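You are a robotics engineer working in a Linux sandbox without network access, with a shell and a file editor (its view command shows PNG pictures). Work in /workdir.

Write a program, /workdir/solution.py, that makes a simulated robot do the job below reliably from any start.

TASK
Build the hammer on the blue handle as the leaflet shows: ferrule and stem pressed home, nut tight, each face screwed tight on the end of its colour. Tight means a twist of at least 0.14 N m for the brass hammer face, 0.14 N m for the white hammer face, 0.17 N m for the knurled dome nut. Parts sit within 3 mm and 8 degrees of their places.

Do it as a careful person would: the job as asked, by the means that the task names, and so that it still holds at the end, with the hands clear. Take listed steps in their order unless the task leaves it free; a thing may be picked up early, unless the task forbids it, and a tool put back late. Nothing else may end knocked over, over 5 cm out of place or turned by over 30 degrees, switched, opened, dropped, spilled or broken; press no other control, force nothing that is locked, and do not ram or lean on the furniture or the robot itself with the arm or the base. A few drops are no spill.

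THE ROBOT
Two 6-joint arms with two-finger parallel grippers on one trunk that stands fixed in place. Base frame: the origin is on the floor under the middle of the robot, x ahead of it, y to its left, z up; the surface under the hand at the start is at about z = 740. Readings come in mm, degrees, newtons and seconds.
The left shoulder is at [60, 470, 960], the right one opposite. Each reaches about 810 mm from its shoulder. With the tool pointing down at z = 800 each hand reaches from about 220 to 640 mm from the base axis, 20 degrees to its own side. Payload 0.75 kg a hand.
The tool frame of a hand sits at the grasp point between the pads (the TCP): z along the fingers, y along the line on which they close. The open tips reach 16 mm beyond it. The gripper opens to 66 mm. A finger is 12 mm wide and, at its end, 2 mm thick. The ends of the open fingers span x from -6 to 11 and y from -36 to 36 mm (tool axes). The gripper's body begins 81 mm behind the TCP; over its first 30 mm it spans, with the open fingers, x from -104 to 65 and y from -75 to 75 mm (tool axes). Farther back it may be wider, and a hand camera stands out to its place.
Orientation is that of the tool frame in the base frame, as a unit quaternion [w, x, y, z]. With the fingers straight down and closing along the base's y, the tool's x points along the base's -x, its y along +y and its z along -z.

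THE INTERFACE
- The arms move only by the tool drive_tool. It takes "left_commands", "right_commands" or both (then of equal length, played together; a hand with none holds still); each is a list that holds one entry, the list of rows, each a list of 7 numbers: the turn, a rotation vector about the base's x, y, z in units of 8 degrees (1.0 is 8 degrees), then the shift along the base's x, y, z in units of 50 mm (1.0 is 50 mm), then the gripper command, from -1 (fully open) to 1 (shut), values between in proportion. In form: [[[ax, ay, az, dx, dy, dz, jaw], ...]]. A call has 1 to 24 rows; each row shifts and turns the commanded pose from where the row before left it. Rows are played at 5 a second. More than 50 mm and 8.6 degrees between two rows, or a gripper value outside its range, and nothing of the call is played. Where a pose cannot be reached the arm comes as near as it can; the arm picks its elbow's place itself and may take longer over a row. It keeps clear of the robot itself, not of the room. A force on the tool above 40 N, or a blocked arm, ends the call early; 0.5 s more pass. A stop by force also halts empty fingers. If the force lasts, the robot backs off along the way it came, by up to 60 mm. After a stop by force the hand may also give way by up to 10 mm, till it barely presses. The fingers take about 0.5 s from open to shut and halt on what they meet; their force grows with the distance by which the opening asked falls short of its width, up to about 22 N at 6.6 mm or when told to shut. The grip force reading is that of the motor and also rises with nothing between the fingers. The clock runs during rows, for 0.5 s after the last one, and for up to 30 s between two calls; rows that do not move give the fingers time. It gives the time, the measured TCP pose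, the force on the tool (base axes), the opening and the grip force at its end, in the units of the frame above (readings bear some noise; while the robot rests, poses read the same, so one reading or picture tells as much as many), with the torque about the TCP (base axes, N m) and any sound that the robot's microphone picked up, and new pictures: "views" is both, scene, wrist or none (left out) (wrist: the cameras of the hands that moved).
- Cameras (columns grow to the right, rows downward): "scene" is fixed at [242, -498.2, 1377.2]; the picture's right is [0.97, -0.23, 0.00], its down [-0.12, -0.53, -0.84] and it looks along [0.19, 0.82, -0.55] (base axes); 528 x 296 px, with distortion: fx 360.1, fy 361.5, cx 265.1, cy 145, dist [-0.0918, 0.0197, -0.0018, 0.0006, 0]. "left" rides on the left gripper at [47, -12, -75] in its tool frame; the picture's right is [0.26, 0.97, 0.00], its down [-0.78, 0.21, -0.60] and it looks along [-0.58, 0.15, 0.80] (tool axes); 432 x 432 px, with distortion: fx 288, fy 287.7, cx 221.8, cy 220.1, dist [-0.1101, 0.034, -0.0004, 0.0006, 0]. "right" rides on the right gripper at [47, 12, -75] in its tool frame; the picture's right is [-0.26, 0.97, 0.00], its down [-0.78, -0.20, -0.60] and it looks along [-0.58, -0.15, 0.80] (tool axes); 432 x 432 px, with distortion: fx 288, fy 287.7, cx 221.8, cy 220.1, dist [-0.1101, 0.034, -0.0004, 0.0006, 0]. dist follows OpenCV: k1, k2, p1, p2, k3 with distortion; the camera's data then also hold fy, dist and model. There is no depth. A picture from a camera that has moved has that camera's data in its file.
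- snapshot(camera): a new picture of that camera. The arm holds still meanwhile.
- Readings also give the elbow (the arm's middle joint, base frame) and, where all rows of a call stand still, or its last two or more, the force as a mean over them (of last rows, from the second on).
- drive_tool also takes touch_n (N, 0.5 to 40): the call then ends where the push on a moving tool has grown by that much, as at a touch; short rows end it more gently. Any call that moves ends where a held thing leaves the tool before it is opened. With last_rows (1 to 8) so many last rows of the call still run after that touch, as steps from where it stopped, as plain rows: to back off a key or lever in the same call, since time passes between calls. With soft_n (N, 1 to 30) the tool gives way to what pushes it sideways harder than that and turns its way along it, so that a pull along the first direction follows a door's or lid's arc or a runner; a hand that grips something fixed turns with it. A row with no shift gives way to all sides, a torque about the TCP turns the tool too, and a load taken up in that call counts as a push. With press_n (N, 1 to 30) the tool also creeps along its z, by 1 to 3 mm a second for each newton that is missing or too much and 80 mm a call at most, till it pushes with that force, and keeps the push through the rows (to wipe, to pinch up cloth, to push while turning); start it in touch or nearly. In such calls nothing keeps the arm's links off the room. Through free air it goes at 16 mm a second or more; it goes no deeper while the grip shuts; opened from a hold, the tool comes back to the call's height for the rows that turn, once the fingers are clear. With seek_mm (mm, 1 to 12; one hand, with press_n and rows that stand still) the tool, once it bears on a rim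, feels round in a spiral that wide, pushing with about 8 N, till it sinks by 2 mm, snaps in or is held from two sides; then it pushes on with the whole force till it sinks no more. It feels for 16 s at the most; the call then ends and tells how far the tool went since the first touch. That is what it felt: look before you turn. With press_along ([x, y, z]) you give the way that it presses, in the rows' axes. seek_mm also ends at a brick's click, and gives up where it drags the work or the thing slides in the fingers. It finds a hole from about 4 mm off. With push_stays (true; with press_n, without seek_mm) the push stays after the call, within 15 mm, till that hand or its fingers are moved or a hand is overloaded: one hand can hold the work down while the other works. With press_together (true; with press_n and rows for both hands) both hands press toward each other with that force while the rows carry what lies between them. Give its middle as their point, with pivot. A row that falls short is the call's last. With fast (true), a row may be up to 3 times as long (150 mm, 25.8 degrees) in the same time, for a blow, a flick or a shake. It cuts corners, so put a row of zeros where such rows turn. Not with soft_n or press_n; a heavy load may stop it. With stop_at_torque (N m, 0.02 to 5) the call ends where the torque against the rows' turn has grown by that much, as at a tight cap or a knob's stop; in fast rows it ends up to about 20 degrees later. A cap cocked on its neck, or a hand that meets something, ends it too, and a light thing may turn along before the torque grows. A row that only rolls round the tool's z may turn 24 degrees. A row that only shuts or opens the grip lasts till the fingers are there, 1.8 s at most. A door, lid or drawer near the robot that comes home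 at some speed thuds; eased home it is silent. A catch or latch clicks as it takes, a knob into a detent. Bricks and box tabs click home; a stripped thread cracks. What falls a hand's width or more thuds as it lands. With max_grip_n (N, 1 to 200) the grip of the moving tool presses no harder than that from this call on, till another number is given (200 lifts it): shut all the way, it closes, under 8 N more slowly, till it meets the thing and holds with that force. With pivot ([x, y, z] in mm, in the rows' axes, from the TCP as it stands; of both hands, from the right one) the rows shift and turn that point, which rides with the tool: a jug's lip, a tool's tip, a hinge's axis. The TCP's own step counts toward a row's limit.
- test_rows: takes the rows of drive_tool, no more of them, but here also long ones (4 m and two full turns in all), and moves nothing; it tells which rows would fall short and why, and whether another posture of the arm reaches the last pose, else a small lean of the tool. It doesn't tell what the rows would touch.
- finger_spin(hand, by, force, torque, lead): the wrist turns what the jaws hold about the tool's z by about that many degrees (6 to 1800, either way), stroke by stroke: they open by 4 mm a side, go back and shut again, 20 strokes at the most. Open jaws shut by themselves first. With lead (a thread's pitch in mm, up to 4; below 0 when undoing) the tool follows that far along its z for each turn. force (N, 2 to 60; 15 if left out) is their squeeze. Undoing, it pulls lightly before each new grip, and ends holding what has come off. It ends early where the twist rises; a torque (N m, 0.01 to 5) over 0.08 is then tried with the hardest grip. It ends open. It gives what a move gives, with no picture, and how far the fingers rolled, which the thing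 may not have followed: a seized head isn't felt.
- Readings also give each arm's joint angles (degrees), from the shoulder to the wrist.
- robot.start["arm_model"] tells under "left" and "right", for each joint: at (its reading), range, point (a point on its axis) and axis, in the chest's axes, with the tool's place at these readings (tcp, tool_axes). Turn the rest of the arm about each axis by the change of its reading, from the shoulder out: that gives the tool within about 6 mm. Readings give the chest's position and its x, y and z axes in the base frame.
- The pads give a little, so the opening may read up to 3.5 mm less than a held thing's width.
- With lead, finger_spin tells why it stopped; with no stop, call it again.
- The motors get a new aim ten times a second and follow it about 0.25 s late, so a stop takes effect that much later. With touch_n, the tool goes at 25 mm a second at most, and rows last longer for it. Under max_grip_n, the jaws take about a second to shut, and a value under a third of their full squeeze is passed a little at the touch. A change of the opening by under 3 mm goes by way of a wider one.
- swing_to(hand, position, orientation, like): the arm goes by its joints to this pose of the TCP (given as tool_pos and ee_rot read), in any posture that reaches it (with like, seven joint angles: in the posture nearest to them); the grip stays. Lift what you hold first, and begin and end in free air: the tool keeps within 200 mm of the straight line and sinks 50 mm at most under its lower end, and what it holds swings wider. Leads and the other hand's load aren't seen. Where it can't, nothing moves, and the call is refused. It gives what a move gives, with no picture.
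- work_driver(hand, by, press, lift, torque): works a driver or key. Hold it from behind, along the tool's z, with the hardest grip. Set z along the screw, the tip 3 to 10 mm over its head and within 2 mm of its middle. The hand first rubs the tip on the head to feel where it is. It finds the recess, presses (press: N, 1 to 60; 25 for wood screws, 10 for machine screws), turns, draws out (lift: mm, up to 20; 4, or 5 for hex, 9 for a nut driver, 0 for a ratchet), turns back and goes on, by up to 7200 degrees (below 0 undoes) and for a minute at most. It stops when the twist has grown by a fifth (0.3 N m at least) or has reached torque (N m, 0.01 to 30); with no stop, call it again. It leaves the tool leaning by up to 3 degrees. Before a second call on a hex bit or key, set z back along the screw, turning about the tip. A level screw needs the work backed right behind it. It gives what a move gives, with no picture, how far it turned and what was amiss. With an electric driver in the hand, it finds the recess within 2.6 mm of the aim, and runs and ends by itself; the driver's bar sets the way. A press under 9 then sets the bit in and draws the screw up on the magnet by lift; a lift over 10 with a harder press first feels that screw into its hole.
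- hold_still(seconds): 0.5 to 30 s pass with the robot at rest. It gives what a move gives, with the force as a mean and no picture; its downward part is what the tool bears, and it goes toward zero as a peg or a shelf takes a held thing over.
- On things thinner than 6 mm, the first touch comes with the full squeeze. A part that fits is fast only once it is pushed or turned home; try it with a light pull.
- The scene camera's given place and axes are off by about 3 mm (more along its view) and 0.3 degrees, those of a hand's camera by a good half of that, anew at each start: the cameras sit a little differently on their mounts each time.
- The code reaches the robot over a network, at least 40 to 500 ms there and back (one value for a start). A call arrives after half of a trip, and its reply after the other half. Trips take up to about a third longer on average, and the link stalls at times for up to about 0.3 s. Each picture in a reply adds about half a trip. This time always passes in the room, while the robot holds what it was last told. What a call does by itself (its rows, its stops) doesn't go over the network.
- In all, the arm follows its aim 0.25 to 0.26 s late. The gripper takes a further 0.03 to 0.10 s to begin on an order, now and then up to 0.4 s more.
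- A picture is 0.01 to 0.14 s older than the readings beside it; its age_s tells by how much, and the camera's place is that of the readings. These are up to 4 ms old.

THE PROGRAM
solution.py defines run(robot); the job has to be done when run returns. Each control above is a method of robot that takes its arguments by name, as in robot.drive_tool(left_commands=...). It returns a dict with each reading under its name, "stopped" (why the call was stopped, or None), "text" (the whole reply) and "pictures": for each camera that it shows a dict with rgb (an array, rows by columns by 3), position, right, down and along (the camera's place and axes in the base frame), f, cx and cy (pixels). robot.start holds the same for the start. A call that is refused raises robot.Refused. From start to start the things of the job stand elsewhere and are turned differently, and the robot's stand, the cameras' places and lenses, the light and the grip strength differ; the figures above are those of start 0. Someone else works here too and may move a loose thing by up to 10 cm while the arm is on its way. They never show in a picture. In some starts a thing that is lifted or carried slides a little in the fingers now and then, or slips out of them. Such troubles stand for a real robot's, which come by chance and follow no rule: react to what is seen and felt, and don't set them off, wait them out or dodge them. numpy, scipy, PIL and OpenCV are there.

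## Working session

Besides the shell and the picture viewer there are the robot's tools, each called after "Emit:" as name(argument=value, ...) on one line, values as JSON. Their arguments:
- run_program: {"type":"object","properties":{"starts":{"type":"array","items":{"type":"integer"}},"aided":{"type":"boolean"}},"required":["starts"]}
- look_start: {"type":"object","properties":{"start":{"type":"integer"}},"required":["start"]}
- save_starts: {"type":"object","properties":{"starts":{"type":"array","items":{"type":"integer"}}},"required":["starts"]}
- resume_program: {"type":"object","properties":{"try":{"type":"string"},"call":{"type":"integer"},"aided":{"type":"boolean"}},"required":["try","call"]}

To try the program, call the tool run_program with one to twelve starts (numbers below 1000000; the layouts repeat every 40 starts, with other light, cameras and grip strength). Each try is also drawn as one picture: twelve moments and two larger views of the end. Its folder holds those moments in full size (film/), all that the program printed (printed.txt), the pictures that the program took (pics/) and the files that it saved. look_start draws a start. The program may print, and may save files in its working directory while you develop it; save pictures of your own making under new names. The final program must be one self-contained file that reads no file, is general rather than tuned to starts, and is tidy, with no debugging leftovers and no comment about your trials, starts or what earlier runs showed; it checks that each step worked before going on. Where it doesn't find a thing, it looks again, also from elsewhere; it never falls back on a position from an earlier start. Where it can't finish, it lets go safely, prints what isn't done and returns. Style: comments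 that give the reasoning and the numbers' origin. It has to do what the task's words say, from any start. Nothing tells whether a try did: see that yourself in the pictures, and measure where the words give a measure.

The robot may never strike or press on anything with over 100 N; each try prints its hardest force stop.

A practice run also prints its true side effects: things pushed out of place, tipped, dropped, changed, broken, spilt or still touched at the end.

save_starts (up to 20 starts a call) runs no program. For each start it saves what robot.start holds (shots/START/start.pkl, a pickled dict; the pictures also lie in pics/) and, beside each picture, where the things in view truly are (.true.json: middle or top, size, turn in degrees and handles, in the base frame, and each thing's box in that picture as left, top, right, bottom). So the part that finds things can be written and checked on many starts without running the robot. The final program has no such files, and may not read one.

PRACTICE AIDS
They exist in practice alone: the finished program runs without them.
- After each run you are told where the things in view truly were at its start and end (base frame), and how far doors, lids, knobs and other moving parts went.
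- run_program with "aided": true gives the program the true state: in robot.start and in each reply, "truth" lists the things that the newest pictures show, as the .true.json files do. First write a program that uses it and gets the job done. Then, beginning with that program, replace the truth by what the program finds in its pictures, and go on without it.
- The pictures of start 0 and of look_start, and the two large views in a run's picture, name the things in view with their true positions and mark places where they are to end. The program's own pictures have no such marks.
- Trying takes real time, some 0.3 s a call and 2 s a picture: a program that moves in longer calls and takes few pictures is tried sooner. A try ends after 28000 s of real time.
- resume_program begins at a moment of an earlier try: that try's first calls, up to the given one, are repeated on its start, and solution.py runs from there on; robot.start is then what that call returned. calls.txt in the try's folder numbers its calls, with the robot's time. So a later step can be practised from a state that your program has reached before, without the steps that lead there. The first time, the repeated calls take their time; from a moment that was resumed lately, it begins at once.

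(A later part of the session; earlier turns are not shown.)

```bash
cd /workdir && cat src/a_geometry.py src/b_shapes.py
```

```text
"""Builds the leaflet's hammer on the blue handle.

Lengths are in mm, angles in degrees, poses are 4x4 matrices. All work is planned in the bench
frame: origin where the handle's axis meets the top of the parts board, x toward the leaflet, z up.
"""
import itertools
from collections import deque
from copy import copy
from functools import cached_property, lru_cache

import cv2
import numpy as np
from numpy.linalg import inv, norm
from scipy.sparse.csgraph import dijkstra
from scipy.spatial import ConvexHull
from scipy.spatial.transform import Rotation


class Trouble(Exception):
    """A step did not work; the message says what was seen or felt."""


# ------------------------------------------------------------------------------------ geometry

X, Y, Z = np.eye(3)


def unit(vector):
    return vector / (norm(vector, axis=-1, keepdims=True) + 1e-12)


def angle(a, b):
    return np.degrees(np.arccos(np.clip(np.sum(unit(a) * unit(b), axis=-1), -1, 1)))


def grid(*axes):
    return np.array(list(itertools.product(*axes)), float)


def pose(rotation, position):
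    rotation, position = np.asarray(rotation, float), np.asarray(position, float)
    out = np.zeros(np.broadcast_shapes(rotation.shape[:-2], position.shape[:-1]) + (4, 4))
    out[..., :3, :3], out[..., :3, 3], out[..., 3, 3] = rotation, position, 1
    return out


def shift(vector):
    return pose(np.eye(3), vector)


def turn(axis, degrees=1.0):
    """The turn about an axis through the origin; an array of angles gives an array of poses."""
    vector = np.radians(np.asarray(degrees, float)[..., None] * axis)
    matrix = Rotation.from_rotvec(vector.reshape(-1, 3)).as_matrix()
    return pose(matrix.reshape(vector.shape[:-1] + (3, 3)), np.zeros(3))


def twist(six):
    """The pose made of a shift (first three numbers) and a rotation vector (last three)."""
    six = np.asarray(six, float)
    return shift(six[..., :3]) @ turn(six[..., 3:])


def untwist(poses):
    vector = Rotation.from_matrix(poses[..., :3, :3].reshape(-1, 3, 3)).as_rotvec(degrees=True)
    return np.concatenate([poses[..., :3, 3], vector.reshape(poses.shape[:-2] + (3,))], axis=-1)


def frame(origin, z, x_hint=None):
    """A pose with the given z axis, whose x axis is as near to the hint as can be."""
    z = unit(np.asarray(z, float))
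    if x_hint is None:
        x_hint = X if abs(z[0]) < 0.9 else Y
    y = unit(np.cross(z, x_hint))
    return pose(np.stack(np.broadcast_arrays(np.cross(y, z), y, z), axis=-1), origin)


def apply(poses, points):
    """Moves a point or a list of points by a pose, or by each of an array of poses."""
    points = np.asarray(points, float)
    moved = np.atleast_2d(points) @ np.swapaxes(poses[..., :3, :3], -1, -2) + poses[..., None, :3, 3]
    return moved[..., 0, :] if points.ndim == 1 else moved


def between(start, end, fractions):
    """Poses on the straight way from one pose to another."""
    return start @ twist(np.asarray(fractions)[..., None] * untwist(inv(start) @ end))


class Solid:
    """A convex body, kept as the planes of its faces."""

    def __init__(self, corners):
        self.corners = np.asarray(corners, float)
        self.planes = np.unique(ConvexHull(self.corners).equations.round(5), axis=0)

    @classmethod
    def box(cls, xs, ys, zs):
        return cls(grid(xs, ys, zs))

    @classmethod
    def cylinder(cls, radius, zs, x=0.0, y=0.0):
        around = np.radians(np.arange(0, 360, 30))
        return cls([(x + radius * np.cos(a), y + radius * np.sin(a), z) for a in around for z in zs])

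    def moved(self, by):
        other = object.__new__(Solid)
        other.corners, other.planes = apply(by, self.corners), self.planes @ inv(by)
        return other

    def distance(self, points):
        """Negative inside; outside it never overrates the gap."""
        heights = self.planes[:, :3] @ points.reshape(-1, 3).T + self.planes[:, 3:]
        return heights.max(axis=0).reshape(points.shape[:-1])

    def hides(self, eye, points, grow=0.0):
        """Which of the sight lines from the eye to the points pass through the body."""
        start = self.planes[:, :3] @ eye + self.planes[:, 3] - grow
        slope = (points - eye) @ self.planes[:, :3].T
        crossing = -start / np.where(abs(slope) < 1e-9, 1e-9, slope)
        enters = np.where(slope <= -1e-9, crossing, 0).max(axis=-1)
        leaves = np.where(slope > -1e-9, crossing, 1).min(axis=-1)
        return np.maximum(enters, 0) < np.minimum(leaves, 1)

    def skin(self, spacing):
        """Points about that far apart all over the surface, the corners among them."""
        points = [self.corners]
        for a, b, c in self.corners[ConvexHull(self.corners).simplices]:
            n = int(2 * max(norm(b - a), norm(c - a), norm(c - b)) / spacing) + 1
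            i, j = np.triu_indices(n + 1)
            points.append(a + np.outer(i, b - a) / n + np.outer(n - j, c - a) / n)
        points = np.concatenate(points)
        first = np.unique(np.floor(points / spacing), axis=0, return_index=True)[1]
        return points[np.union1d(first, np.arange(len(self.corners)))]


def gaps(points, solids, limit):
    """The distance from each point to the nearest of the solids, up to the limit."""
    columns = np.ascontiguousarray(points.reshape(-1, 3).T)
    out = np.full(columns.shape[1], float(limit))
    for solid in solids:
        low, high = solid.corners.min(axis=0) - limit, solid.corners.max(axis=0) + limit
        near = np.flatnonzero(np.all((columns > low[:, None]) & (columns < high[:, None]), axis=0))
        if len(near):
            out[near] = np.minimum(out[near], solid.distance(columns[:, near].T))
    return out.reshape(points.shape[:-1])
# -------------------------------------------------------------------------------------- shapes
# Sizes not given by the task were measured by fitting these shapes to calibrated hand pictures.
# A shape's outline(eye) gives the edge points seen from there, their directions (the shape lies
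# to the left of them in the picture) and, for each, the colour channel that rises outward.

ANY, BRIGHTER, BLUER, GREENER, REDDER = range(5)

TABLE_Z, MAT_Z = -14.0, -12.0
BOARD = (-135, 115), (-230, 230), (-10.5, 0)
MAT = (-155, 300), (-250.2, 250.2), (TABLE_Z, MAT_Z)
LIP = (107, 115), (-230, 230), (0, 21.6)
BLOCK = (-40.15, 40.15), (-50.15, 50.15), (0, 36.3)
HOLDER = (22, 68), (135, 195), (0, 26)
HANDLE_TOP = 153.5


def line(a, b, count, trim=0.0):
    a, b = np.array(a, float), np.array(b, float)
    along = trim + (1 - 2 * trim) * (np.arange(count) + 0.5) / count
    return a + np.outer(along, b - a), np.tile(unit(b - a), (count, 1))


def circle(radius, z, count):
    around = 2 * np.pi * np.arange(count) / count
    cos, sin = np.cos(around), np.sin(around)
    return np.c_[radius * cos, radius * sin, np.full(count, z)], np.c_[-sin, cos, 0 * cos]


def box_outline(box, eye, counts):
    """The edges of a box between a face that looks at the eye and one that does not."""
    pieces = [(np.zeros((0, 3)), np.zeros((0, 3)))]
    for k, high_i, high_j in itertools.product(range(3), (0, 1), (0, 1)):
        i, j = (k + 1) % 3, (k + 2) % 3
        sees_i = (eye[i] > box[i][high_i]) == high_i
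        sees_j = (eye[j] > box[j][high_j]) == high_j
        if counts[k] and sees_i != sees_j:
            ends = np.zeros((2, 3))
            ends[:, i], ends[:, j], ends[:, k] = box[i][high_i], box[j][high_j], box[k]
            pieces.append(line(*(ends if (high_i == high_j) == sees_i else ends[::-1]), counts[k]))
    return joined(pieces)


def joined(pieces):
    return tuple(np.concatenate(column) for column in zip(*pieces))


def chosen(points, directions, keep, channel):
    return points[keep], directions[keep], np.full(len(points), channel)[keep]


class Turned:
    """A shape of revolution about z, given by (radius, height) from bottom to top, outside and in the bore.

    A third number marks a corner that is sharp enough to show as a line even when both its sides are seen.
    """
    MARCH = np.array([0.4, 1, 2, 3.5, *np.arange(5.5, 45, 2.5)])  # steps along a sight line

    def __init__(self, outside, bore=(), channel=ANY):
        self.outside, self.bore = (np.array([p[:2] for p in side], float).reshape(-1, 2) for side in (outside, bore))
        self.channel = channel
        self.radius, self.length = self.outside.max(axis=0)
        ring = [*outside, *(bore[::-1] or [(0, self.length), (0, outside[0][1])])]
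        self.corners, self.sharp = np.array([p[:2] for p in ring], float), np.array([len(p) > 2 for p in ring])
        self.sides = np.roll(self.corners, -1, axis=0) - self.corners
        self.normals = unit(self.sides)[:, ::-1] * (1, -1)
        # Points round each corner, and stations along each side, about 1.5 mm apart.
        counts = np.rint(4 * self.corners[:, 0]).astype(int)
        self.of_corner = np.repeat(np.arange(len(ring)), counts)
        self.around = np.concatenate([2 * np.pi * np.arange(n) / max(n, 1) for n in counts])
        counts = np.rint(norm(self.sides, axis=1) / 1.5).astype(int)
        self.of_side = np.repeat(np.arange(len(ring)), counts)
        along = np.concatenate([(np.arange(n) + 0.5) / max(n, 1) for n in counts])
        self.stations = self.corners[self.of_side] + along[:, None] * self.sides[self.of_side]

    def radius_at(self, heights):
        return np.interp(heights, self.outside[:, 1], self.outside[:, 0], left=0, right=0)

    def contains(self, points):
        radii, heights = np.hypot(points[..., 0], points[..., 1]), points[..., 2]
        hollow = np.interp(heights, self.bore[:, 1], self.bore[:, 0], left=0, right=0) if len(self.bore) else 0
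        return (radii >= hollow + 0.02) & (radii < self.radius_at(heights) - 0.02)

    def hides(self, eye, points):
        return self.contains(points + self.MARCH[:, None, None] * unit(eye - points)).any(axis=0)

    def outline(self, eye):
        def swept(flat, around):
            return np.c_[flat[:, 0] * np.cos(around), flat[:, 0] * np.sin(around), flat[:, 1]]

        points = swept(self.corners[self.of_corner], self.around)
        before, after = (swept(self.normals[self.of_corner - k], self.around) for k in (1, 0))
        facing = np.array([np.sum(normal * unit(eye - points), axis=1) for normal in (before, after)])
        rim = facing.prod(axis=0) < 0
        keep = rim | (self.sharp[self.of_corner] & (facing.min(axis=0) > 0.15))
        tangents = np.c_[-np.sin(self.around), np.cos(self.around), 0 * self.around]
        outer = rim & (self.of_corner < len(self.outside))
        pieces = [(points[keep], tangents[keep], (before + after)[keep], outer[keep])]
        # Along a side, the sight line grazes where it is square to the normal.
        normals = self.normals[self.of_side]
        cosine = ((self.stations[:, 0] - normals[:, 1] * (eye[2] - self.stations[:, 1]) / (normals[:, 0] + 1e-9))
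                  / (norm(eye[:2]) + 1e-9))
        keep = (abs(cosine) < 0.97) & (normals[:, 0] > 0)
        for side in (1, -1):
            around = np.arctan2(eye[1], eye[0]) + side * np.arccos(cosine[keep])
            pieces.append((swept(self.stations[keep], around), swept(unit(self.sides)[self.of_side][keep], around),
                           swept(normals[keep], around), np.ones(len(around), bool)))
        points, directions, outward, outer = joined(pieces)
        directions *= np.where(np.sum(np.cross(points - eye, directions) * outward, axis=1) > 0, 1, -1)[:, None]
        return chosen(points, directions, ~self.hides(eye, points), np.where(outer, self.channel, ANY))


class Head:
    """The hammer head: a block drilled along z, standing on z = 0, with its white end toward +y."""
    BLOCK = (-14, 14), (-13, 13), (0, 26)
    AXIS_HEIGHT, SEAT, STUD_TIP = 13.0, 24.7, 32.0
    radius, length = 14.0, 26.0
    block = Solid.box(*BLOCK)
    end = Turned([(12.35, 13), (12.35, 20.8, 1), (12.35, SEAT, 1), (4, SEAT + 0.01), (4, 31), (3.3, STUD_TIP, 1)])
    ends = frame(AXIS_HEIGHT * Z, Y), frame(AXIS_HEIGHT * Z, -Y)

    @classmethod
    def outline(cls, eye):
        pieces = [chosen(*box_outline(cls.BLOCK, eye, (16, 14, 14)), slice(None), ANY),
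                  chosen(*circle(5.2, cls.length * (eye[2] > 0), 24), slice(None), ANY)]
        for end in cls.ends:
            points, directions, channels = cls.end.outline(apply(inv(end), eye))
            pieces.append((apply(end, points), directions @ end[:3, :3].T, channels))
        points, directions, channels = joined(pieces)
        return chosen(points, directions, ~cls.hides(eye, points), channels)

    @classmethod
    def hides(cls, eye, points):
        return np.any([cls.block.hides(eye, points, -0.1)]
                      + [cls.end.hides(apply(inv(end), eye), apply(inv(end), points)) for end in cls.ends], axis=0)


# A part's z axis points away from what it is put on, and z = 0 is the end that goes on first.
NECK = Turned([(14, 120.5), (13.5, 140.2), (12.7, 141.5), (10.4, 141.51), (10.4, 152.7), (9.7, HANDLE_TOP)],
              [(7.2, 120.5), (7.3, 152.7, 1), (8, HANDLE_TOP)], REDDER)
FERRULE = Turned([(13.6, 0), (13.9, 0.3), (13.95, 10.8), (13.1, 11.6)],
                 [(11.5, 0), (10.9, 0.7), (10.95, 10.7, 1), (11.7, 11.6)], BLUER)
STEM = Turned([(6.3, 0), (7, 0.7), (7, 29.9), (13.5, 29.91), (13.5, 33.1, 1), (4.87, 33.11), (4.87, 90), (3.9, 90.5),
               (3.9, 103), (3, 104, 1)])
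SLEEVE = Turned([(11, 0, 1), (11.1, 2), (8.1, 8), (8.15, 28), (10.1, 32), (10.3, 34, 1)],
                [(6, 0), (5.35, 0.8, 1), (5.35, 33.2, 1), (6, 34)], GREENER)
NUT = Turned([(11.85, 0, 1), (11.85, 12, 1), (9.2, 15.3), (5, 17.5), (0, 18)],
             [(4.2, 0), (3.4, 0.8, 1), (3.4, 13), (0, 13.01)])
FACE_BORE = [(4.15, 0), (3.3, 0.9, 1), (3.3, 9), (0, 9.01)]
BRASS_FACE = Turned([(13.55, 0), (13.9, 0.55, 1), (14, 15.3), (12.45, 17.3, 1)], FACE_BORE, BLUER)
WHITE_FACE = Turned([(13.55, 0), (13.95, 0.55, 1), (14, 15.3), (13.1, 16.7), (11.5, 17.3)], FACE_BORE)


class Bench:
    """What stands fast: mat, parts board, steel block and handle. The cameras locate by it."""
    board, lip, block = Solid.box(*BOARD), Solid.box(*LIP), Solid.box(*BLOCK)
    handle = Solid.cylinder(15, (36, 141))
    neck = Solid.cylinder(11, (141, HANDLE_TOP))
    table, mat = Solid.box((-190, 500), (-900, 900), (-60, TABLE_Z)), Solid.box(*MAT)
    holder = Solid.box(*HOLDER)
    leaflet = Solid([(x, y, z) for x, z in ((132, TABLE_Z), (280, 262), (400, 262), (400, TABLE_Z)) for y in (-260, 260)])
    wall = Solid.box((-900, 900), (570, 700), (-60, 900))
    bottles, cloths = Solid.box((-130, 400), (-900, -350), (-60, 80)), Solid.box((-130, 400), (320, 900), (-60, 55))
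    solids = [table, mat, board, lip, block, handle, neck, holder, leaflet, wall, bottles, cloths]

    @classmethod
    def outline(cls, eye):
        def clear(points, *solids):
            return ~np.any([s.hides(eye, points, 3) for s in solids + (cls.handle, cls.neck)], axis=0)

        pieces = []
        p, d = box_outline(BOARD, eye, (24, 40, 0))
        pieces.append(chosen(p, d, clear(p, cls.block) & (p[:, 0] < 100), BLUER))
        p, d = box_outline(LIP, eye, (0, 40, 0))
        pieces.append(chosen(p, d, clear(p, cls.block) & (p[:, 2] > 5) & (p[:, 0] > 110), BLUER))
        p, d = box_outline(MAT, eye, (20, 20, 0))
        pieces.append(chosen(p, d, clear(p, cls.block, cls.board) & (p[:, 0] < 120), GREENER))
        p, d = box_outline(BLOCK, eye, (12, 14, 5))
        pieces.append(chosen(p, d, clear(p), BRIGHTER))
        return joined(pieces)

    @staticmethod
    def height(points):
        """The level of board, mat or table under these points."""
        def over(box):
            return np.all([(box[k][0] < points[..., k]) & (points[..., k] < box[k][1]) for k in (0, 1)], axis=0)
        return np.where(over(BOARD), 0.0, np.where(over(MAT), MAT_Z, TABLE_Z))


class Hand:
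    """The gripper at one opening, in the tool frame. A finger's y counts from its pad."""
    TIP = 16.1
    PAD_X = 3.5  # the middle of the fingertip
    BLADE = [(8.6, -0.3, TIP), (-1.2, -0.3, TIP), (8.6, 2.4, TIP), (-1.2, 2.4, TIP), (19.5, 5, -38),
             (19.5, 26, -38), (-21, 26, -38), *grid((-30, 19.5), (7.6, 26), (-62,))]
    KNUCKLE = [(x, y, z) for x, z in ((19, -38), (25, -44), (27, -50), (25, -57), (19, -61)) for y in (5.5, 26)]
    SLIDER = grid((-28, 20), (7.3, 30), (-60, -85))
    RAIL = Solid.box((-30, 30), (-75, 75), (-115, -81))
    CAMERA = Solid.box((30, 66), (-26, 26), (-100, -68))
    BRACKET = Solid.box((-108, -45), (-36, 36), (-165, -100))
    MOTOR = Solid.box((-45, 32), (-36, 36), (-225, -115))

    def __init__(self, opening):
        self.opening = opening
        self.fingers = [Solid((np.array(piece) + Y * opening / 2) * (1, side, 1))
                        for piece in (self.BLADE, self.KNUCKLE, self.SLIDER) for side in (1, -1)]
        self.solids = self.fingers + [self.RAIL, self.CAMERA, self.BRACKET, self.MOTOR]

    @staticmethod
    @lru_cache(maxsize=None)
    def at(opening):
        return Hand(opening)

    @cached_property
    def skin(self):
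        """Points all over the hand, and the berth that each needs: more where its place is less sure."""
        points = np.concatenate([solid.skin(9 if k < 2 else 26) for k, solid in enumerate(self.solids)])
        return points, np.interp(-points[:, 2], (0, 100), (0, 5))

    def outline(self, eye):
        p, d = joined([line((19.4, 26.05, -38), (8.55, 2.44, self.TIP), 24, 0.06),
                       line((8.55, -0.27, self.TIP), (-1.15, -0.27, self.TIP), 8, 0.16),
                       line((-1.15, -0.27, self.TIP), (-27.8, 7.3, -56), 24, 0.02)])
        p, mirror = p + Y * self.opening / 2, np.array([1, -1, 1])
        return chosen(np.r_[p, p * mirror], np.r_[d, -d * mirror], slice(None), BRIGHTER)
```

```bash
cd /workdir && cat src/c_vision.py src/d_linkage.py
```

```text
# -------------------------------------------------------------------------------------- vision

class View:
    """One picture, the pose of its camera, and the solids that may stand in the way."""

    def __init__(self, picture):
        self.rgb = np.asarray(picture["rgb"])
        self.focal = np.array([picture["f"], picture.get("fy", picture["f"])])
        self.centre = np.array([picture["cx"], picture["cy"]])
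        self.distortion = np.array(picture.get("dist", np.zeros(5)), float)
        self.pose = frame(picture["position"], picture["along"], picture["right"])
        self.size = np.array(self.rgb.shape[1::-1])
        self.screens, self.fingers = [], []  # the fingers are kept in the camera's own frame

    @property
    def eye(self):
        return self.pose[:3, 3]

    def pixels(self, local):
        """Pixels of points in the camera's frame; far outside the picture for those behind it."""
        x, y = np.moveaxis(local[..., :2] / np.maximum(local[..., 2:], 1e-3), -1, 0).clip(-3, 3)
        k1, k2, p1, p2, k3 = self.distortion
        r2 = np.minimum(x * x + y * y, 1.6)
        gain = 1 + r2 * (k1 + r2 * (k2 + r2 * k3))
        return self.centre + self.focal * np.stack([x * gain + 2 * p1 * x * y + p2 * (r2 + 2 * x * x),
                                                    y * gain + 2 * p2 * x * y + p1 * (r2 + 2 * y * y)], axis=-1)

    def project(self, points):
        return self.pixels((points - self.eye) @ self.pose[:3, :3])

    def rays(self, pixels):
        matrix = np.r_[np.c_[np.diag(self.focal), self.centre], [Z]]
        flat = cv2.undistortPoints(pixels.reshape(-1, 1, 2).astype(float), matrix, self.distortion)[:, 0]
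        return unit(np.c_[flat, np.ones(len(flat))] @ self.pose[:3, :3].T).reshape(pixels.shape[:-1] + (3,))

    def sees(self, points, screens=()):
        pixels = self.project(points)
        seen = np.all((pixels > 4) & (pixels < self.size - 5), axis=-1)
        for solid in (*[finger.moved(self.pose) for finger in self.fingers], *self.screens, *screens):
            seen[seen] = ~solid.hides(self.eye, points[seen], 0.8)
        return seen

    def normals(self, points, directions):
        along = unit(self.project(points + 0.1 * directions) - self.project(points))
        return np.stack([-along[..., 1], along[..., 0]], axis=-1)

    @cached_property
    def light(self):
        """The picture with its gamma undone: only there does blur leave an edge in its place."""
        return ((self.rgb / 255.0) ** 2.2).astype(np.float32)

    @cached_property
    def channels(self):
        """Log brightness and log colour ratios, whose steps do not depend on light or colour cast."""
        red, green, blue = np.moveaxis(np.log(cv2.GaussianBlur(self.rgb.astype(np.float32), (0, 0), 0.7) + 12), 2, 0)
        return {BRIGHTER: (red + green) / 2, BLUER: 2 * (blue - red),
                GREENER: 3 * green - 1.5 * (red + blue), REDDER: red - blue}

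    def edges(self, pixels, normals, channels, reach):
        """How far along each normal the best edge within reach lies, and its strength (0 to 1)."""
        offset, strength = np.zeros(len(pixels)), np.zeros(len(pixels))
        for channel in np.unique(channels):
            these = channels == channel
            at, normal, span, rough, sure = pixels[these], normals[these], reach, 0.0, 1.0
            if channel != ANY:
                step = profile_steps(self.channels[channel], at, normal, reach)[0][..., 0]
                rough, sure = best_peak(step, step / 0.1, reach)
                at, span = at + normal * rough[:, None], 2
            step, level = profile_steps(self.light, at, normal, span)
            step = norm(step, axis=2)
            # Grain grows with the root of the light; 0.08 is some five times what it gives.
            fine, clear = best_peak(step, step / (np.sqrt(level.mean(axis=2)) + 0.05) / 0.08, span)
            offset[these], strength[these] = rough + fine, np.sqrt(sure * clear) if channel != ANY else clear
        return offset, strength


def sample(image, pixels):
    """The picture's values at a two-dimensional array of pixels."""
    pixels = pixels.astype(np.float32)
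    values = cv2.remap(image, pixels[..., 0], pixels[..., 1], cv2.INTER_LINEAR, borderMode=cv2.BORDER_REPLICATE)
    return np.atleast_3d(values)


def profile_steps(image, pixels, normals, reach):
    """The change per pixel and the level along each normal, at half pixels, over 3 pixels' width."""
    line_pixels = pixels[:, None] + np.arange(-reach - 1, reach + 1.1, 0.5)[:, None] * normals[:, None]
    aside = np.stack([-normals[:, 1], normals[:, 0]], axis=1)[:, None]
    profile = sum(sample(image, line_pixels + k * aside) for k in (-1, 0, 1)) / 3
    return profile[:, 2:] - profile[:, :-2], profile[:, 1:-1]


def best_peak(step, strength, reach):
    places = np.arange(-reach, reach + 0.1, 0.5)
    before, here, after = step[:, :-2], step[:, 1:-1], step[:, 2:]
    strength = np.where((here >= before) & (here > after), strength[:, 1:-1].clip(0, 2), 0)
    pick = np.arange(len(step)), (strength * np.exp(-(places / reach) ** 2)).argmax(axis=1)
    bend = np.minimum(before[pick] - 2 * here[pick] + after[pick], -1e-9)
    return places[pick[1]] + (0.25 * (before[pick] - after[pick]) / bend).clip(-1, 1), strength[pick].clip(0, 1)


class Fit:
    """Moves a shape till its outline lies on the edges in the views.

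    The move is a twist about the pivot, whose covariance is known beforehand. After the fit,
    pose is the shape's, move the twist, information what the pictures alone say about it,
    count the number of outline points in sight, and support the share of them on an edge.
    """
    NOISE = 0.5  # px; twice the scatter of single edge points, as neighbours share their errors

    def __init__(self, shape, start, views, covariance, reaches, pivot=None, screens=()):
        pivot = start if pivot is None else pivot
        prior = inv(covariance)
        self.move, self.pose = np.zeros(6), start
        for reach in reaches:
            moved_pivot = pivot @ shift(self.move[:3])
            slopes, offsets, strengths = joined([self.measure(shape, v, moved_pivot, reach, screens) for v in views])
            step, scale = np.zeros(6), max(reach / 4, 0.5)
            for _ in range(4):
                miss = offsets - slopes @ step
                weights = strengths / (1 + (miss / scale) ** 2) / max(self.NOISE, scale) ** 2
                self.information = slopes.T @ (slopes * weights[:, None])
                step = np.linalg.solve(self.information + prior, slopes.T @ (weights * offsets) - prior @ self.move)
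            self.move = np.r_[self.move[:3] + step[:3], untwist(turn(step[3:]) @ turn(self.move[3:]))[3:]]
            self.pose = pivot @ twist(self.move) @ inv(pivot) @ start
        self.count = len(offsets)
        self.support = np.sum(strengths * np.exp(-(offsets - slopes @ step) ** 2 / 2)) / max(self.count, 1)
        self.covariance = inv(self.information + prior)

    def measure(self, shape, view, pivot, reach, screens):
        """For each outline point in sight: its pixel shift per unit of twist, and the edge near it."""
        points, directions, channels = shape.outline(apply(inv(self.pose), view.eye))
        points, directions = apply(self.pose, points), directions @ self.pose[:3, :3].T
        seen = view.sees(points, screens)
        if not seen.any():
            return np.zeros((0, 6)), np.zeros(0), np.zeros(0)
        points = points[seen]
        pixels, normals = view.project(points), view.normals(points, directions[seen])
        nudged = apply(pivot @ NUDGES @ inv(pivot), points)
        slopes = np.sum((view.project(nudged) - pixels) * normals, axis=2).T / NUDGE
        return (slopes, *view.edges(pixels, normals, channels[seen], reach))


NUDGE = 0.01
NUDGES = twist(NUDGE * np.eye(6))


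def spread(mm, degrees):
    """The covariance of a pose that may be that far off; each is one number or three."""
    return np.diag(np.r_[np.broadcast_to(mm, 3), np.broadcast_to(degrees, 3)] ** 2.0)


def best_camera(view, cameras, blur):
    """Of many poses of the camera, the one from which the bench's outline best matches the picture."""
    slopes = np.zeros((len(view.channels) + 1, *(view.size[::-1] + 2), 2), np.float32)
    for channel, image in view.channels.items():
        slope = np.dstack([cv2.Sobel(image, -1, 1, 0), cv2.Sobel(image, -1, 0, 1)]) / 8
        size = norm(slope, axis=2, keepdims=True)
        slopes[channel, 1:-1, 1:-1] = cv2.GaussianBlur(slope * size / (size ** 2 + 0.01), (0, 0), blur)
    points, directions, channels = Bench.outline(cameras[:, :3, 3].mean(axis=0))
    scores = []
    for some in np.array_split(inv(cameras), len(cameras) // 1000 + 1):
        pixels = view.pixels(apply(some, points))
        along = unit(view.pixels(apply(some, points + directions)) - pixels)
        u, v = np.moveaxis(np.clip(np.rint(pixels).astype(int) + 1, 0, view.size + 1), -1, 0)
        slope = slopes[channels, v, u]
        scores.append(np.sum(slope[..., 1] * along[..., 0] - slope[..., 0] * along[..., 1], axis=1))
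    return cameras[np.concatenate(scores).argmax()]


def find_bench(view, table_height):
    """The bench's pose in the frame of the view's camera pose, with the fit that proves it."""
    middle, camera = np.array([450.0, 0.0, 0.0]), view.pose
    # First all that the arms can reach, then the neighbourhood of the best match.
    for span, step, blur in (((250, 350, 30), (12, 12, 5), 3), ((12, 12, 5), (3, 3, 1), 1.5)):
        places = middle + grid(*[np.arange(-a, a + 1, b) for a, b in zip(span, step)])
        benches = shift(places * (1, 1, 0) + Z * (table_height - TABLE_Z)) @ turn(Z, places[:, 2])
        bench = camera @ inv(best_camera(view, inv(benches) @ camera, blur))
        middle = untwist(bench)[[0, 1, 5]]
    return Fit(Bench, bench, [view], spread((10, 10, 3), (0.3, 0.3, 2)), (4, 3, 2))
# ---------------------------------------------------------------------------------- kinematics
# Both arms are alike. The link sizes are those of robot.start["arm_model"]; the angles here all
# count counter-clockwise about the link's own z or y, and poses are taken from the shoulder.

UPPER_ARM, FOREARM, WRIST_TO_TCP = np.array([60.0, 0.0, 300.0]), 300.0, 199.7
# The joints' ranges less a margin. The elbow stays short of straight (11), the wrist's bend away
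# from 0, where its two rolls swap, and the upper arm does not lean back into the robot's stand.
JOINT_LOW = np.array([-100.0, -14.0, 28.0, -168.0, 14.0, -168.0])
JOINT_HIGH = np.array([100.0, 68.0, 160.0, 168.0, 119.0, 168.0])


def links(joints):
    """The poses of upper arm, forearm and tool."""
    a = np.moveaxis(np.asarray(joints, float), -1, 0)
    upper = turn(Z, a[0]) @ turn(Y, a[1])
    fore = upper @ shift(UPPER_ARM) @ turn(Y, a[2]) @ turn(Z, a[3])
    return upper, fore, fore @ shift(FOREARM * Z) @ turn(Y, a[4]) @ turn(Z, a[5]) @ shift(WRIST_TO_TCP * Z)


def joints_for(tool):
    """The angles that give this pose with the elbow up; beyond reach the elbow comes out straight."""
    wrist = tool[..., :3, 3] - WRIST_TO_TCP * tool[..., :3, 2]
    length, crank = norm(UPPER_ARM), np.arctan2(UPPER_ARM[0], UPPER_ARM[2])
    bend = np.arccos(np.clip((norm(wrist, axis=-1) ** 2 - length ** 2 - FOREARM ** 2) / (2 * length * FOREARM), -1, 1))
    lean = (np.arctan2(norm(wrist[..., :2], axis=-1), wrist[..., 2])
            - np.arctan2(FOREARM * np.sin(bend), length + FOREARM * np.cos(bend)))
    arm = np.degrees([np.arctan2(wrist[..., 1], wrist[..., 0]), lean - crank, bend + crank])
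    rest = turn(Y, -arm[1] - arm[2]) @ turn(Z, -arm[0]) @ tool
    hand = np.degrees([np.arctan2(rest[..., 1, 2], rest[..., 0, 2]), np.arccos(np.clip(rest[..., 2, 2], -1, 1)),
                       np.arctan2(rest[..., 2, 1], -rest[..., 2, 0])])
    return np.moveaxis(np.r_[arm, hand], 0, -1)


def leeway(joints):
    """How far the joint nearest to its limit is from it."""
    return np.minimum(joints - JOINT_LOW, JOINT_HIGH - joints).min(axis=-1)


class Calibration:
    """Where an arm's tool truly is in the bench frame, learnt from its camera's sightings of the bench.

    The error has 18 parts: a twist of the shoulder, a zero for each joint and a twist of the tool.
    """
    PRIOR = np.diag(np.r_[15, 15, 15, 0.7, 0.7, 2, 1, 1, 1, 4, 4, 4, 1.5, 1.5, 2.5, 0.3, 0.3, 0.3] ** -2.0)
    REST = spread(0.4, 0.08)  # what those parts leave unexplained

    def __init__(self, shoulder):
        self.shoulder = shoulder
        self.error, self.covariance = np.zeros(18), inv(self.PRIOR)
        self.sightings = []

    def links(self, joints, error=None):
        error = self.error if error is None else error
        root = self.shoulder @ twist(error[..., :6])
        upper, fore, tool = links(joints + error[..., 6:12])
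        return root @ upper, root @ fore, root @ tool @ twist(error[..., 12:])

    def tool(self, joints, error=None):
        return self.links(joints, error)[2]

    def joints(self, tool):
        root = self.shoulder @ twist(self.error[:6])
        return joints_for(inv(root) @ tool @ inv(twist(self.error[12:]))) - self.error[6:12]

    def slopes(self, joints):
        """The tool's twist, in its own frame, per unit of each part of the error."""
        nudged = self.tool(joints[..., None, :], self.error + NUDGE * np.eye(18))
        return np.swapaxes(untwist(inv(self.tool(joints))[..., None, :, :] @ nudged), -1, -2) / NUDGE

    def doubt(self, joints):
        """The covariance of the tool's pose."""
        slopes = self.slopes(joints)
        return slopes @ self.covariance @ slopes.T + self.REST

    def add(self, joints, tool, information):
        """Takes in one sighting. One that disagrees with the others loses its weight."""
        self.sightings.append((joints, tool, np.linalg.solve(np.eye(6) + information @ self.REST, information)))
        joints, tools, information = map(np.array, zip(*self.sightings))
        for tolerance in (1e4, 100, 15, 15):
            miss, slopes = untwist(inv(self.tool(joints)) @ tools), self.slopes(joints)
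            surprise = np.einsum("ni,nij,nj->n", miss, information, miss)
            weighted = information @ slopes / (1 + surprise / tolerance)[:, None, None]
            self.covariance = inv(np.einsum("nij,nik->jk", slopes, weighted) + self.PRIOR)
            self.error = self.error + self.covariance @ (np.einsum("ni,nij->j", miss, weighted) - self.PRIOR @ self.error)
```

```bash
cd /workdir && cat src/e_arm.py src/f_parts.py src/g_cell.py build.py
```

```text
# ---------------------------------------------------------------------------------------- arms

WIDE_OPEN = 66


class Arm:
    """One arm with its gripper and camera. Poses given to it are true ones, in the bench frame."""
    # By how much each joint's command leads it when it comes to rest from a falling and from a
    # rising move. Friction and weight cause this; the arm refines the numbers with every move.
    LEAD = np.array([[-0.25, -1.8, -0.9, -0.15, -0.2, -0.3], [0.25, -0.5, -0.4, 0.15, 0.2, 0.3]])
    FOREARM_POINTS, LINK_RADIUS = np.outer(np.linspace(0, FOREARM, 9), Z), 45
    UPPER_SOLID = Solid.box((-45, 105), (-50, 50), (0, 345))
    FORE_SOLID = Solid.box((-45, 45), (-45, 45), (-30, FOREARM + 30))
    TRAVEL_GAP = 25

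    def __init__(self, cell, name, shoulder):
        self.cell, self.name, self.shoulder = cell, name, shoulder
        self.calibration = Calibration(inv(cell.bench) @ shoulder)
        self.command, self.lead, self.rising = self.joints, self.LEAD.copy(), np.zeros(6, int)
        self.jaw = -1.0
        self.mount = inv(self.read_pose) @ View(cell.reply["pictures"][name]).pose
        self.views = deque(maxlen=12)
        self.held, self.grip = None, None  # the part in the hand, and its pose in the tool frame

    # Readings

    def reading(self, key):
        return np.array(self.cell.reply[f"{self.name}_{key}"])

    @property
    def read_pose(self):
        return pose(Rotation.from_quat(np.roll(self.reading("ee_rot"), -1)).as_matrix(), self.reading("tool_pos"))

    @property
    def joints(self):
        return joints_for(inv(self.shoulder) @ self.read_pose)

    @property
    def tool(self):
        return self.calibration.tool(self.joints)

    @property
    def opening(self):
        return float(self.reading("gripper_width"))

    @property
    def other(self):
        return next(arm for arm in self.cell.arms if arm is not self)

    # Room to move

    def solids(self, joints=None):
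        upper, fore, tool = self.calibration.links(self.joints if joints is None else joints)
        load = [solid.moved(self.grip) for solid in self.held.solids] if self.held else []
        return ([solid.moved(tool) for solid in Hand.at(round(self.opening)).solids + load]
                + [self.UPPER_SOLID.moved(upper), self.FORE_SOLID.moved(fore)])

    def clearance(self, joints, solids, opening=None, load=()):
        """The least gap between the solids and forearm, hand or load (points in the tool frame)."""
        _, fore, tool = self.calibration.links(joints)
        points, berth = Hand.at(round(self.opening if opening is None else opening)).skin
        points, berth = np.vstack([points, *load]), np.r_[berth, np.zeros(len(load))]
        hand = gaps(apply(tool, points), solids, self.TRAVEL_GAP + 6) - berth
        arm = gaps(apply(fore, self.FOREARM_POINTS), solids, self.TRAVEL_GAP + self.LINK_RADIUS + 1) - self.LINK_RADIUS
        return np.minimum(hand.min(axis=-1), arm.min(axis=-1))

    def route(self, goal):
        """Joint postures that lead to the goal clear of everything; less clear only near the two ends."""
        start, solids = self.joints, self.cell.solids() + self.other.solids()
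        load = apply(self.grip, self.held.skin) if self.held else ()
        ends = np.array([start, goal])
        end_gaps = self.clearance(ends, solids, load=load)

        def is_free(a, b, widening):
            path = np.linspace(a, b, int(sweep(a, b) / 20) + 3)
            needed = np.min(end_gaps - 2 + widening * sweep(path[:, None], ends), axis=1).clip(None, self.TRAVEL_GAP)
            return all(np.all(self.clearance(path[k::3], solids, load=load) >= needed[k::3]) for k in range(3))

        if is_free(start, goal, 0.15):
            return [goal]
        random, tools = np.random.default_rng(0), self.calibration.tool(ends)
        steps = shift(np.outer([30, 70, 120, 190], Z))[:, None]
        away = self.calibration.joints(np.r_[steps @ tools, tools @ inv(steps)])
        about = start + random.random((100, 1)) * (goal - start) + random.normal((0, -15, 0, 0, 0, 0), 18, (100, 6))
        stops = np.r_[away.reshape(-1, 6), about].clip(JOINT_LOW, JOINT_HIGH)
        stops = np.r_[ends, stops[self.clearance(stops, solids, load=load) >= min(*end_gaps, self.TRAVEL_GAP)]]
        for widening in (0.15, 0.02):
            chain = shortest_chain(sweep(stops[:, None], stops) + 40, lambda i, j: is_free(stops[i], stops[j], widening))
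            if chain:
                return list(stops[chain[1:]])
        raise Trouble(f"the {self.name} arm finds no free way")

    # Motion

    def play(self, commands, rest=0, **options):
        """Sends commanded postures as rows, then that many rows of rest. Gives the last reply."""
        commands = np.array([self.command, *commands])
        poses = links(commands)[2]
        turns = untwist(poses[1:] @ inv(poses[:-1]))[:, 3:] / 8
        rows = np.r_[np.c_[turns, np.diff(poses[:, :3, 3], axis=0) / 50], np.zeros((rest, 6))]
        rows = np.diff((np.cumsum(rows, axis=0) / 2).round(3) * 2, axis=0, prepend=0)
        rows = np.c_[rows, np.full(len(rows), self.jaw)]
        self.command = commands[-1]
        for some in np.array_split(rows, (len(rows) - 1) // 24 + 1):
            reply = self.cell.call("drive_tool", **{f"{self.name}_commands": [some.tolist()]}, **options)
            if reply["stopped"]:
                self.command = self.joints
                break
        return reply

    def follow(self, postures, mm=40.0, degrees=7.0, rest=3, **options):
        """Moves through joint postures at that much a row, with each joint's command leading it."""
        start, commands, command = self.joints, [], self.command
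        path = paced(np.array([start, *postures]), mm, degrees)
        extreme, moving = start, np.zeros(6, bool)
        for joints in path:
            moves = abs(joints - extreme) > 0.02
            self.rising = np.where(moves, joints > extreme, self.rising)
            extreme, moving = np.where(moves, joints, extreme), moving | moves
            wanted = np.where(moving, joints + self.lead[self.rising, range(6)], command)
            commands += list(paced(np.array([command, wanted]), 48, 8.3))
            command = wanted
        reply = self.play(commands, rest, **options)
        if not options and not reply["stopped"]:
            self.learn_lead(start)
        return reply

    def learn_lead(self, start):
        side, now = (self.rising, range(6)), self.joints
        surplus = self.command - now - self.lead[side]
        # A joint that stuck tells only that it needs at least this lead.
        surplus[(abs(now - start) < 0.06) & ((surplus > 0) != self.rising)] = 0
        self.lead[side] += surplus
        # After a long move it is the weight that has changed, which shifts both leads alike.
        self.lead[1 - self.rising, range(6)] += surplus * min(sweep(start, now) / 60, 1)
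        band = np.diff(self.lead, axis=0)[0].clip(*np.outer((0.4, 2), np.diff(self.LEAD, axis=0)))
        self.lead[1 - self.rising, range(6)] = self.lead[side] - (2 * self.rising - 1) * band

    def travel(self, goal):
        """Goes to a pose or a posture by a free way."""
        goal = self.calibration.joints(goal) if np.ndim(goal) == 2 else np.asarray(goal, float)
        reply = self.follow(self.route(goal), rest=4)
        if reply["stopped"]:
            raise Trouble(f"the {self.name} arm was stopped on its way: {reply['stopped']}")

    def glide(self, goal, mm=10.0, **options):
        """Goes to a pose on the straight way."""
        return self.follow(self.calibration.joints(between(self.tool, goal, np.linspace(0.1, 1, 10))), mm, 4, **options)

    def aim(self, command):
        """Sets the commanded posture outright. Rows only add to it, and each with a millimetre's scatter."""
        goal = self.shoulder @ links(command)[2]
        self.cell.call("swing_to", hand=self.name, position=goal[:3, 3].tolist(),
                       orientation=np.roll(Rotation.from_matrix(goal[:3, :3]).as_quat(), 1).tolist(),
                       like=self.reading("joint angles").tolist())
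        self.command = command

    def settle(self, goal, within=0.4, tries=5):
        """Nudges the tool till it rests at the pose."""
        for _ in range(tries):
            miss, start, wanted = untwist(inv(goal) @ self.tool), self.joints, self.calibration.joints(goal)
            if norm(miss[:3]) < within and norm(miss[3:]) < 1.5 * within:
                break
            moves = abs(wanted - start) > 0.02
            self.rising = np.where(moves, wanted > start, self.rising)
            self.aim(np.where(moves, wanted + self.lead[self.rising, range(6)], self.command))
            self.learn_lead(start)

    def open(self, width):
        self.jaw = 1 - 2 * min(width, WIDE_OPEN) / WIDE_OPEN
        self.play([self.command], rest=2)

    # Sight

    def snapshot(self):
        view = View(self.cell.call("snapshot", camera=self.name)["pictures"][self.name])
        view.joints, view.pose, view.screens = self.joints, self.tool @ self.mount, self.other.solids()
        view.fingers = [finger.moved(inv(self.mount)) for finger in Hand.at(round(self.opening)).fingers]
        self.views.append(view)
        return view

    def look(self):
        """A picture, which also refines the calibration."""
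        view = self.snapshot()
        self.sight_bench(view)
        return view

    def sight_bench(self, view):
        tool, doubt = self.calibration.tool(view.joints), self.calibration.doubt(view.joints)
        view.pose, reaches = tool @ self.mount, (4, 2, 2)
        slack = np.sqrt(np.trace(doubt[3:, 3:]) + np.trace(doubt[:3, :3]) / 25)  # 5 mm look like a degree
        if slack > 0.5:
            span = min(3 * slack, 10)
            pans = np.arange(-span, span, 0.75)
            view.pose = best_camera(view, view.pose @ turn(grid(pans, pans, pans[::2])), 3)
            tool, doubt, reaches = view.pose @ inv(self.mount), spread(2 * span, span / 2), (10, 7, 4, 2, 2)
        fit = Fit(Bench, np.eye(4), [view], 9 * doubt, reaches, tool, self.cell.part_solids())
        if fit.count * fit.support > 15 and fit.support > 0.45:
            self.calibration.add(view.joints, inv(fit.pose) @ tool, fit.information)
        for earlier in self.views:
            earlier.pose = self.calibration.tool(earlier.joints) @ self.mount
        return fit

    def find_mount(self, views):
        """Finds the camera's true place on the hand by the open fingers, which are in every picture."""
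        hand, bare = Hand.at(WIDE_OPEN), [copy(view) for view in views]
        for view in bare:
            view.pose, view.screens, view.fingers = self.mount, [], []
        fit = Fit(hand, np.eye(4), bare, spread(3, 0.3), (14, 8, 4, 2, 2), self.mount)
        self.mount = inv(fit.pose) @ self.mount
        for view in views:
            view.fingers = [finger.moved(inv(self.mount)) for finger in hand.fingers]
        return fit


def sweep(a, b):
    """About how far the hand's farthest-moving point goes between two postures."""
    return norm((a - b) * (9, 9, 7, 3.5, 3.5, 2), axis=-1)  # mm for each degree of each joint


def shortest_chain(lengths, is_free):
    """The stops from 0 to 1: the shortest chain is tried, and a blocked leg struck out, till one is free."""
    known_free = set()
    for _ in range(400):
        before, chain = dijkstra(lengths, indices=0, return_predecessors=True)[1], [1]
        while chain[0] > 0:
            chain.insert(0, before[chain[0]])
        if chain[0] < 0:
            break
        for leg in zip(chain, chain[1:]):
            if leg not in known_free and not is_free(*leg):
                lengths[leg] = lengths[leg[::-1]] = 0
                break
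            known_free.add(leg)
        else:
            return chain
    return None


def paced(postures, mm, degrees):
    """Postures along a path, the first left out, with at most that much tool motion between them."""
    dense = np.concatenate([np.linspace(a, b, int(sweep(a, b) / 15) + 2) for a, b in zip(postures, postures[1:])])
    tools = links(dense)[2]
    steps = untwist(inv(tools[:-1]) @ tools[1:])
    rows = np.r_[0, np.cumsum(np.maximum(norm(steps[:, :3], axis=1) / mm, norm(steps[:, 3:], axis=1) / degrees))]
    marks = np.linspace(0, rows[-1], int(rows[-1]) + 2)[1:]
    return np.stack([np.interp(marks, rows, column) for column in dense.T], axis=1)
# --------------------------------------------------------------------------------------- parts

class Part:
    """A part of the hammer: its shape, the ways to hold it, and where it is (None while unknown)."""

    def __init__(self, name, shape, holds, solids=None):
        """Each hold is the height on the part and the distance beyond the TCP at which the pads meet it."""
        self.name, self.shape, self.holds = name, shape, holds
        self.solids = solids or [Solid.cylinder(shape.radius, (0, shape.length))]
        self.skin = np.concatenate([solid.skin(8) for solid in self.solids])
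        self.pose = None


def make_parts():
    stem = [Solid.cylinder(7, (0, 30)), Solid.cylinder(13.5, (30, 33)), Solid.cylinder(5, (33, 104))]
    head = [Solid.box((-14, 14), (-25, 25), (0, 26)), Solid.box((-4, 4), (-32, 32), (9, 17))]
    return [Part("ferrule", FERRULE, [(7.5, 11)]),
            Part("stem", STEM, [(84, 6)], stem),
            Part("sleeve", SLEEVE, [(22, 8)]),
            Part("head", Head, [(13, 7)], head),
            Part("nut", NUT, [(7.5, 11)]),
            Part("brass face", BRASS_FACE, [(8.7, 10.5)]),
            Part("white face", WHITE_FACE, [(8.7, 10.5)])]
# ---------------------------------------------------------------------------------------- cell

class Cell:
    """The robot, and all that is known of what stands round it."""
    # Upper arm upright, forearm level and turned a little inward, hand down: high and out of the way.
    PARK = {"left": (-15, 0, 85, 0, 80, 0), "right": (15, 0, 85, 0, 80, 0)}

    def __init__(self, robot):
        self.robot, self.reply = robot, robot.start
        self.parts = []
        self.bench = find_bench(View(robot.start["pictures"]["scene"]), 740).pose
        chest = np.array(robot.start["chest position"])
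        self.arms = [Arm(self, name, shift(chest + robot.start["arm_model"][name]["point"][1]))
                     for name in ("left", "right")]
        deck = Solid.box((-300, 190), (-650, 650), (700, 838)).moved(inv(self.bench))  # carries the arms
        self.furniture = [deck, *Bench.solids]

    def call(self, control, **arguments):
        reply = getattr(self.robot, control)(**arguments)
        self.reply = {**self.reply, **reply}
        return reply

    def part_solids(self, but=()):
        return [solid.moved(part.pose) for part in self.parts
                if part.pose is not None and part not in but for solid in part.solids]

    def solids(self, but=()):
        return self.furniture + self.part_solids([*but, *[arm.held for arm in self.arms]])
import sys,glob
parts=[open(f).read().strip('\n') for f in sorted(glob.glob('/workdir/src/*.py'))]
lib='\n\n\n'.join(parts)+'\n'
open('/workdir/dev/lib.py','w').write(lib)
if len(sys.argv)>1 and sys.argv[1]=='lib': sys.exit()
extra=''.join('\n\n'+open(f).read() for f in (['/workdir/dev/harness.py']+sys.argv[1:] if len(sys.argv)>1 else []))
compile(lib+extra,'solution.py','exec')
open('/workdir/solution.py','w').write(lib+extra)
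```

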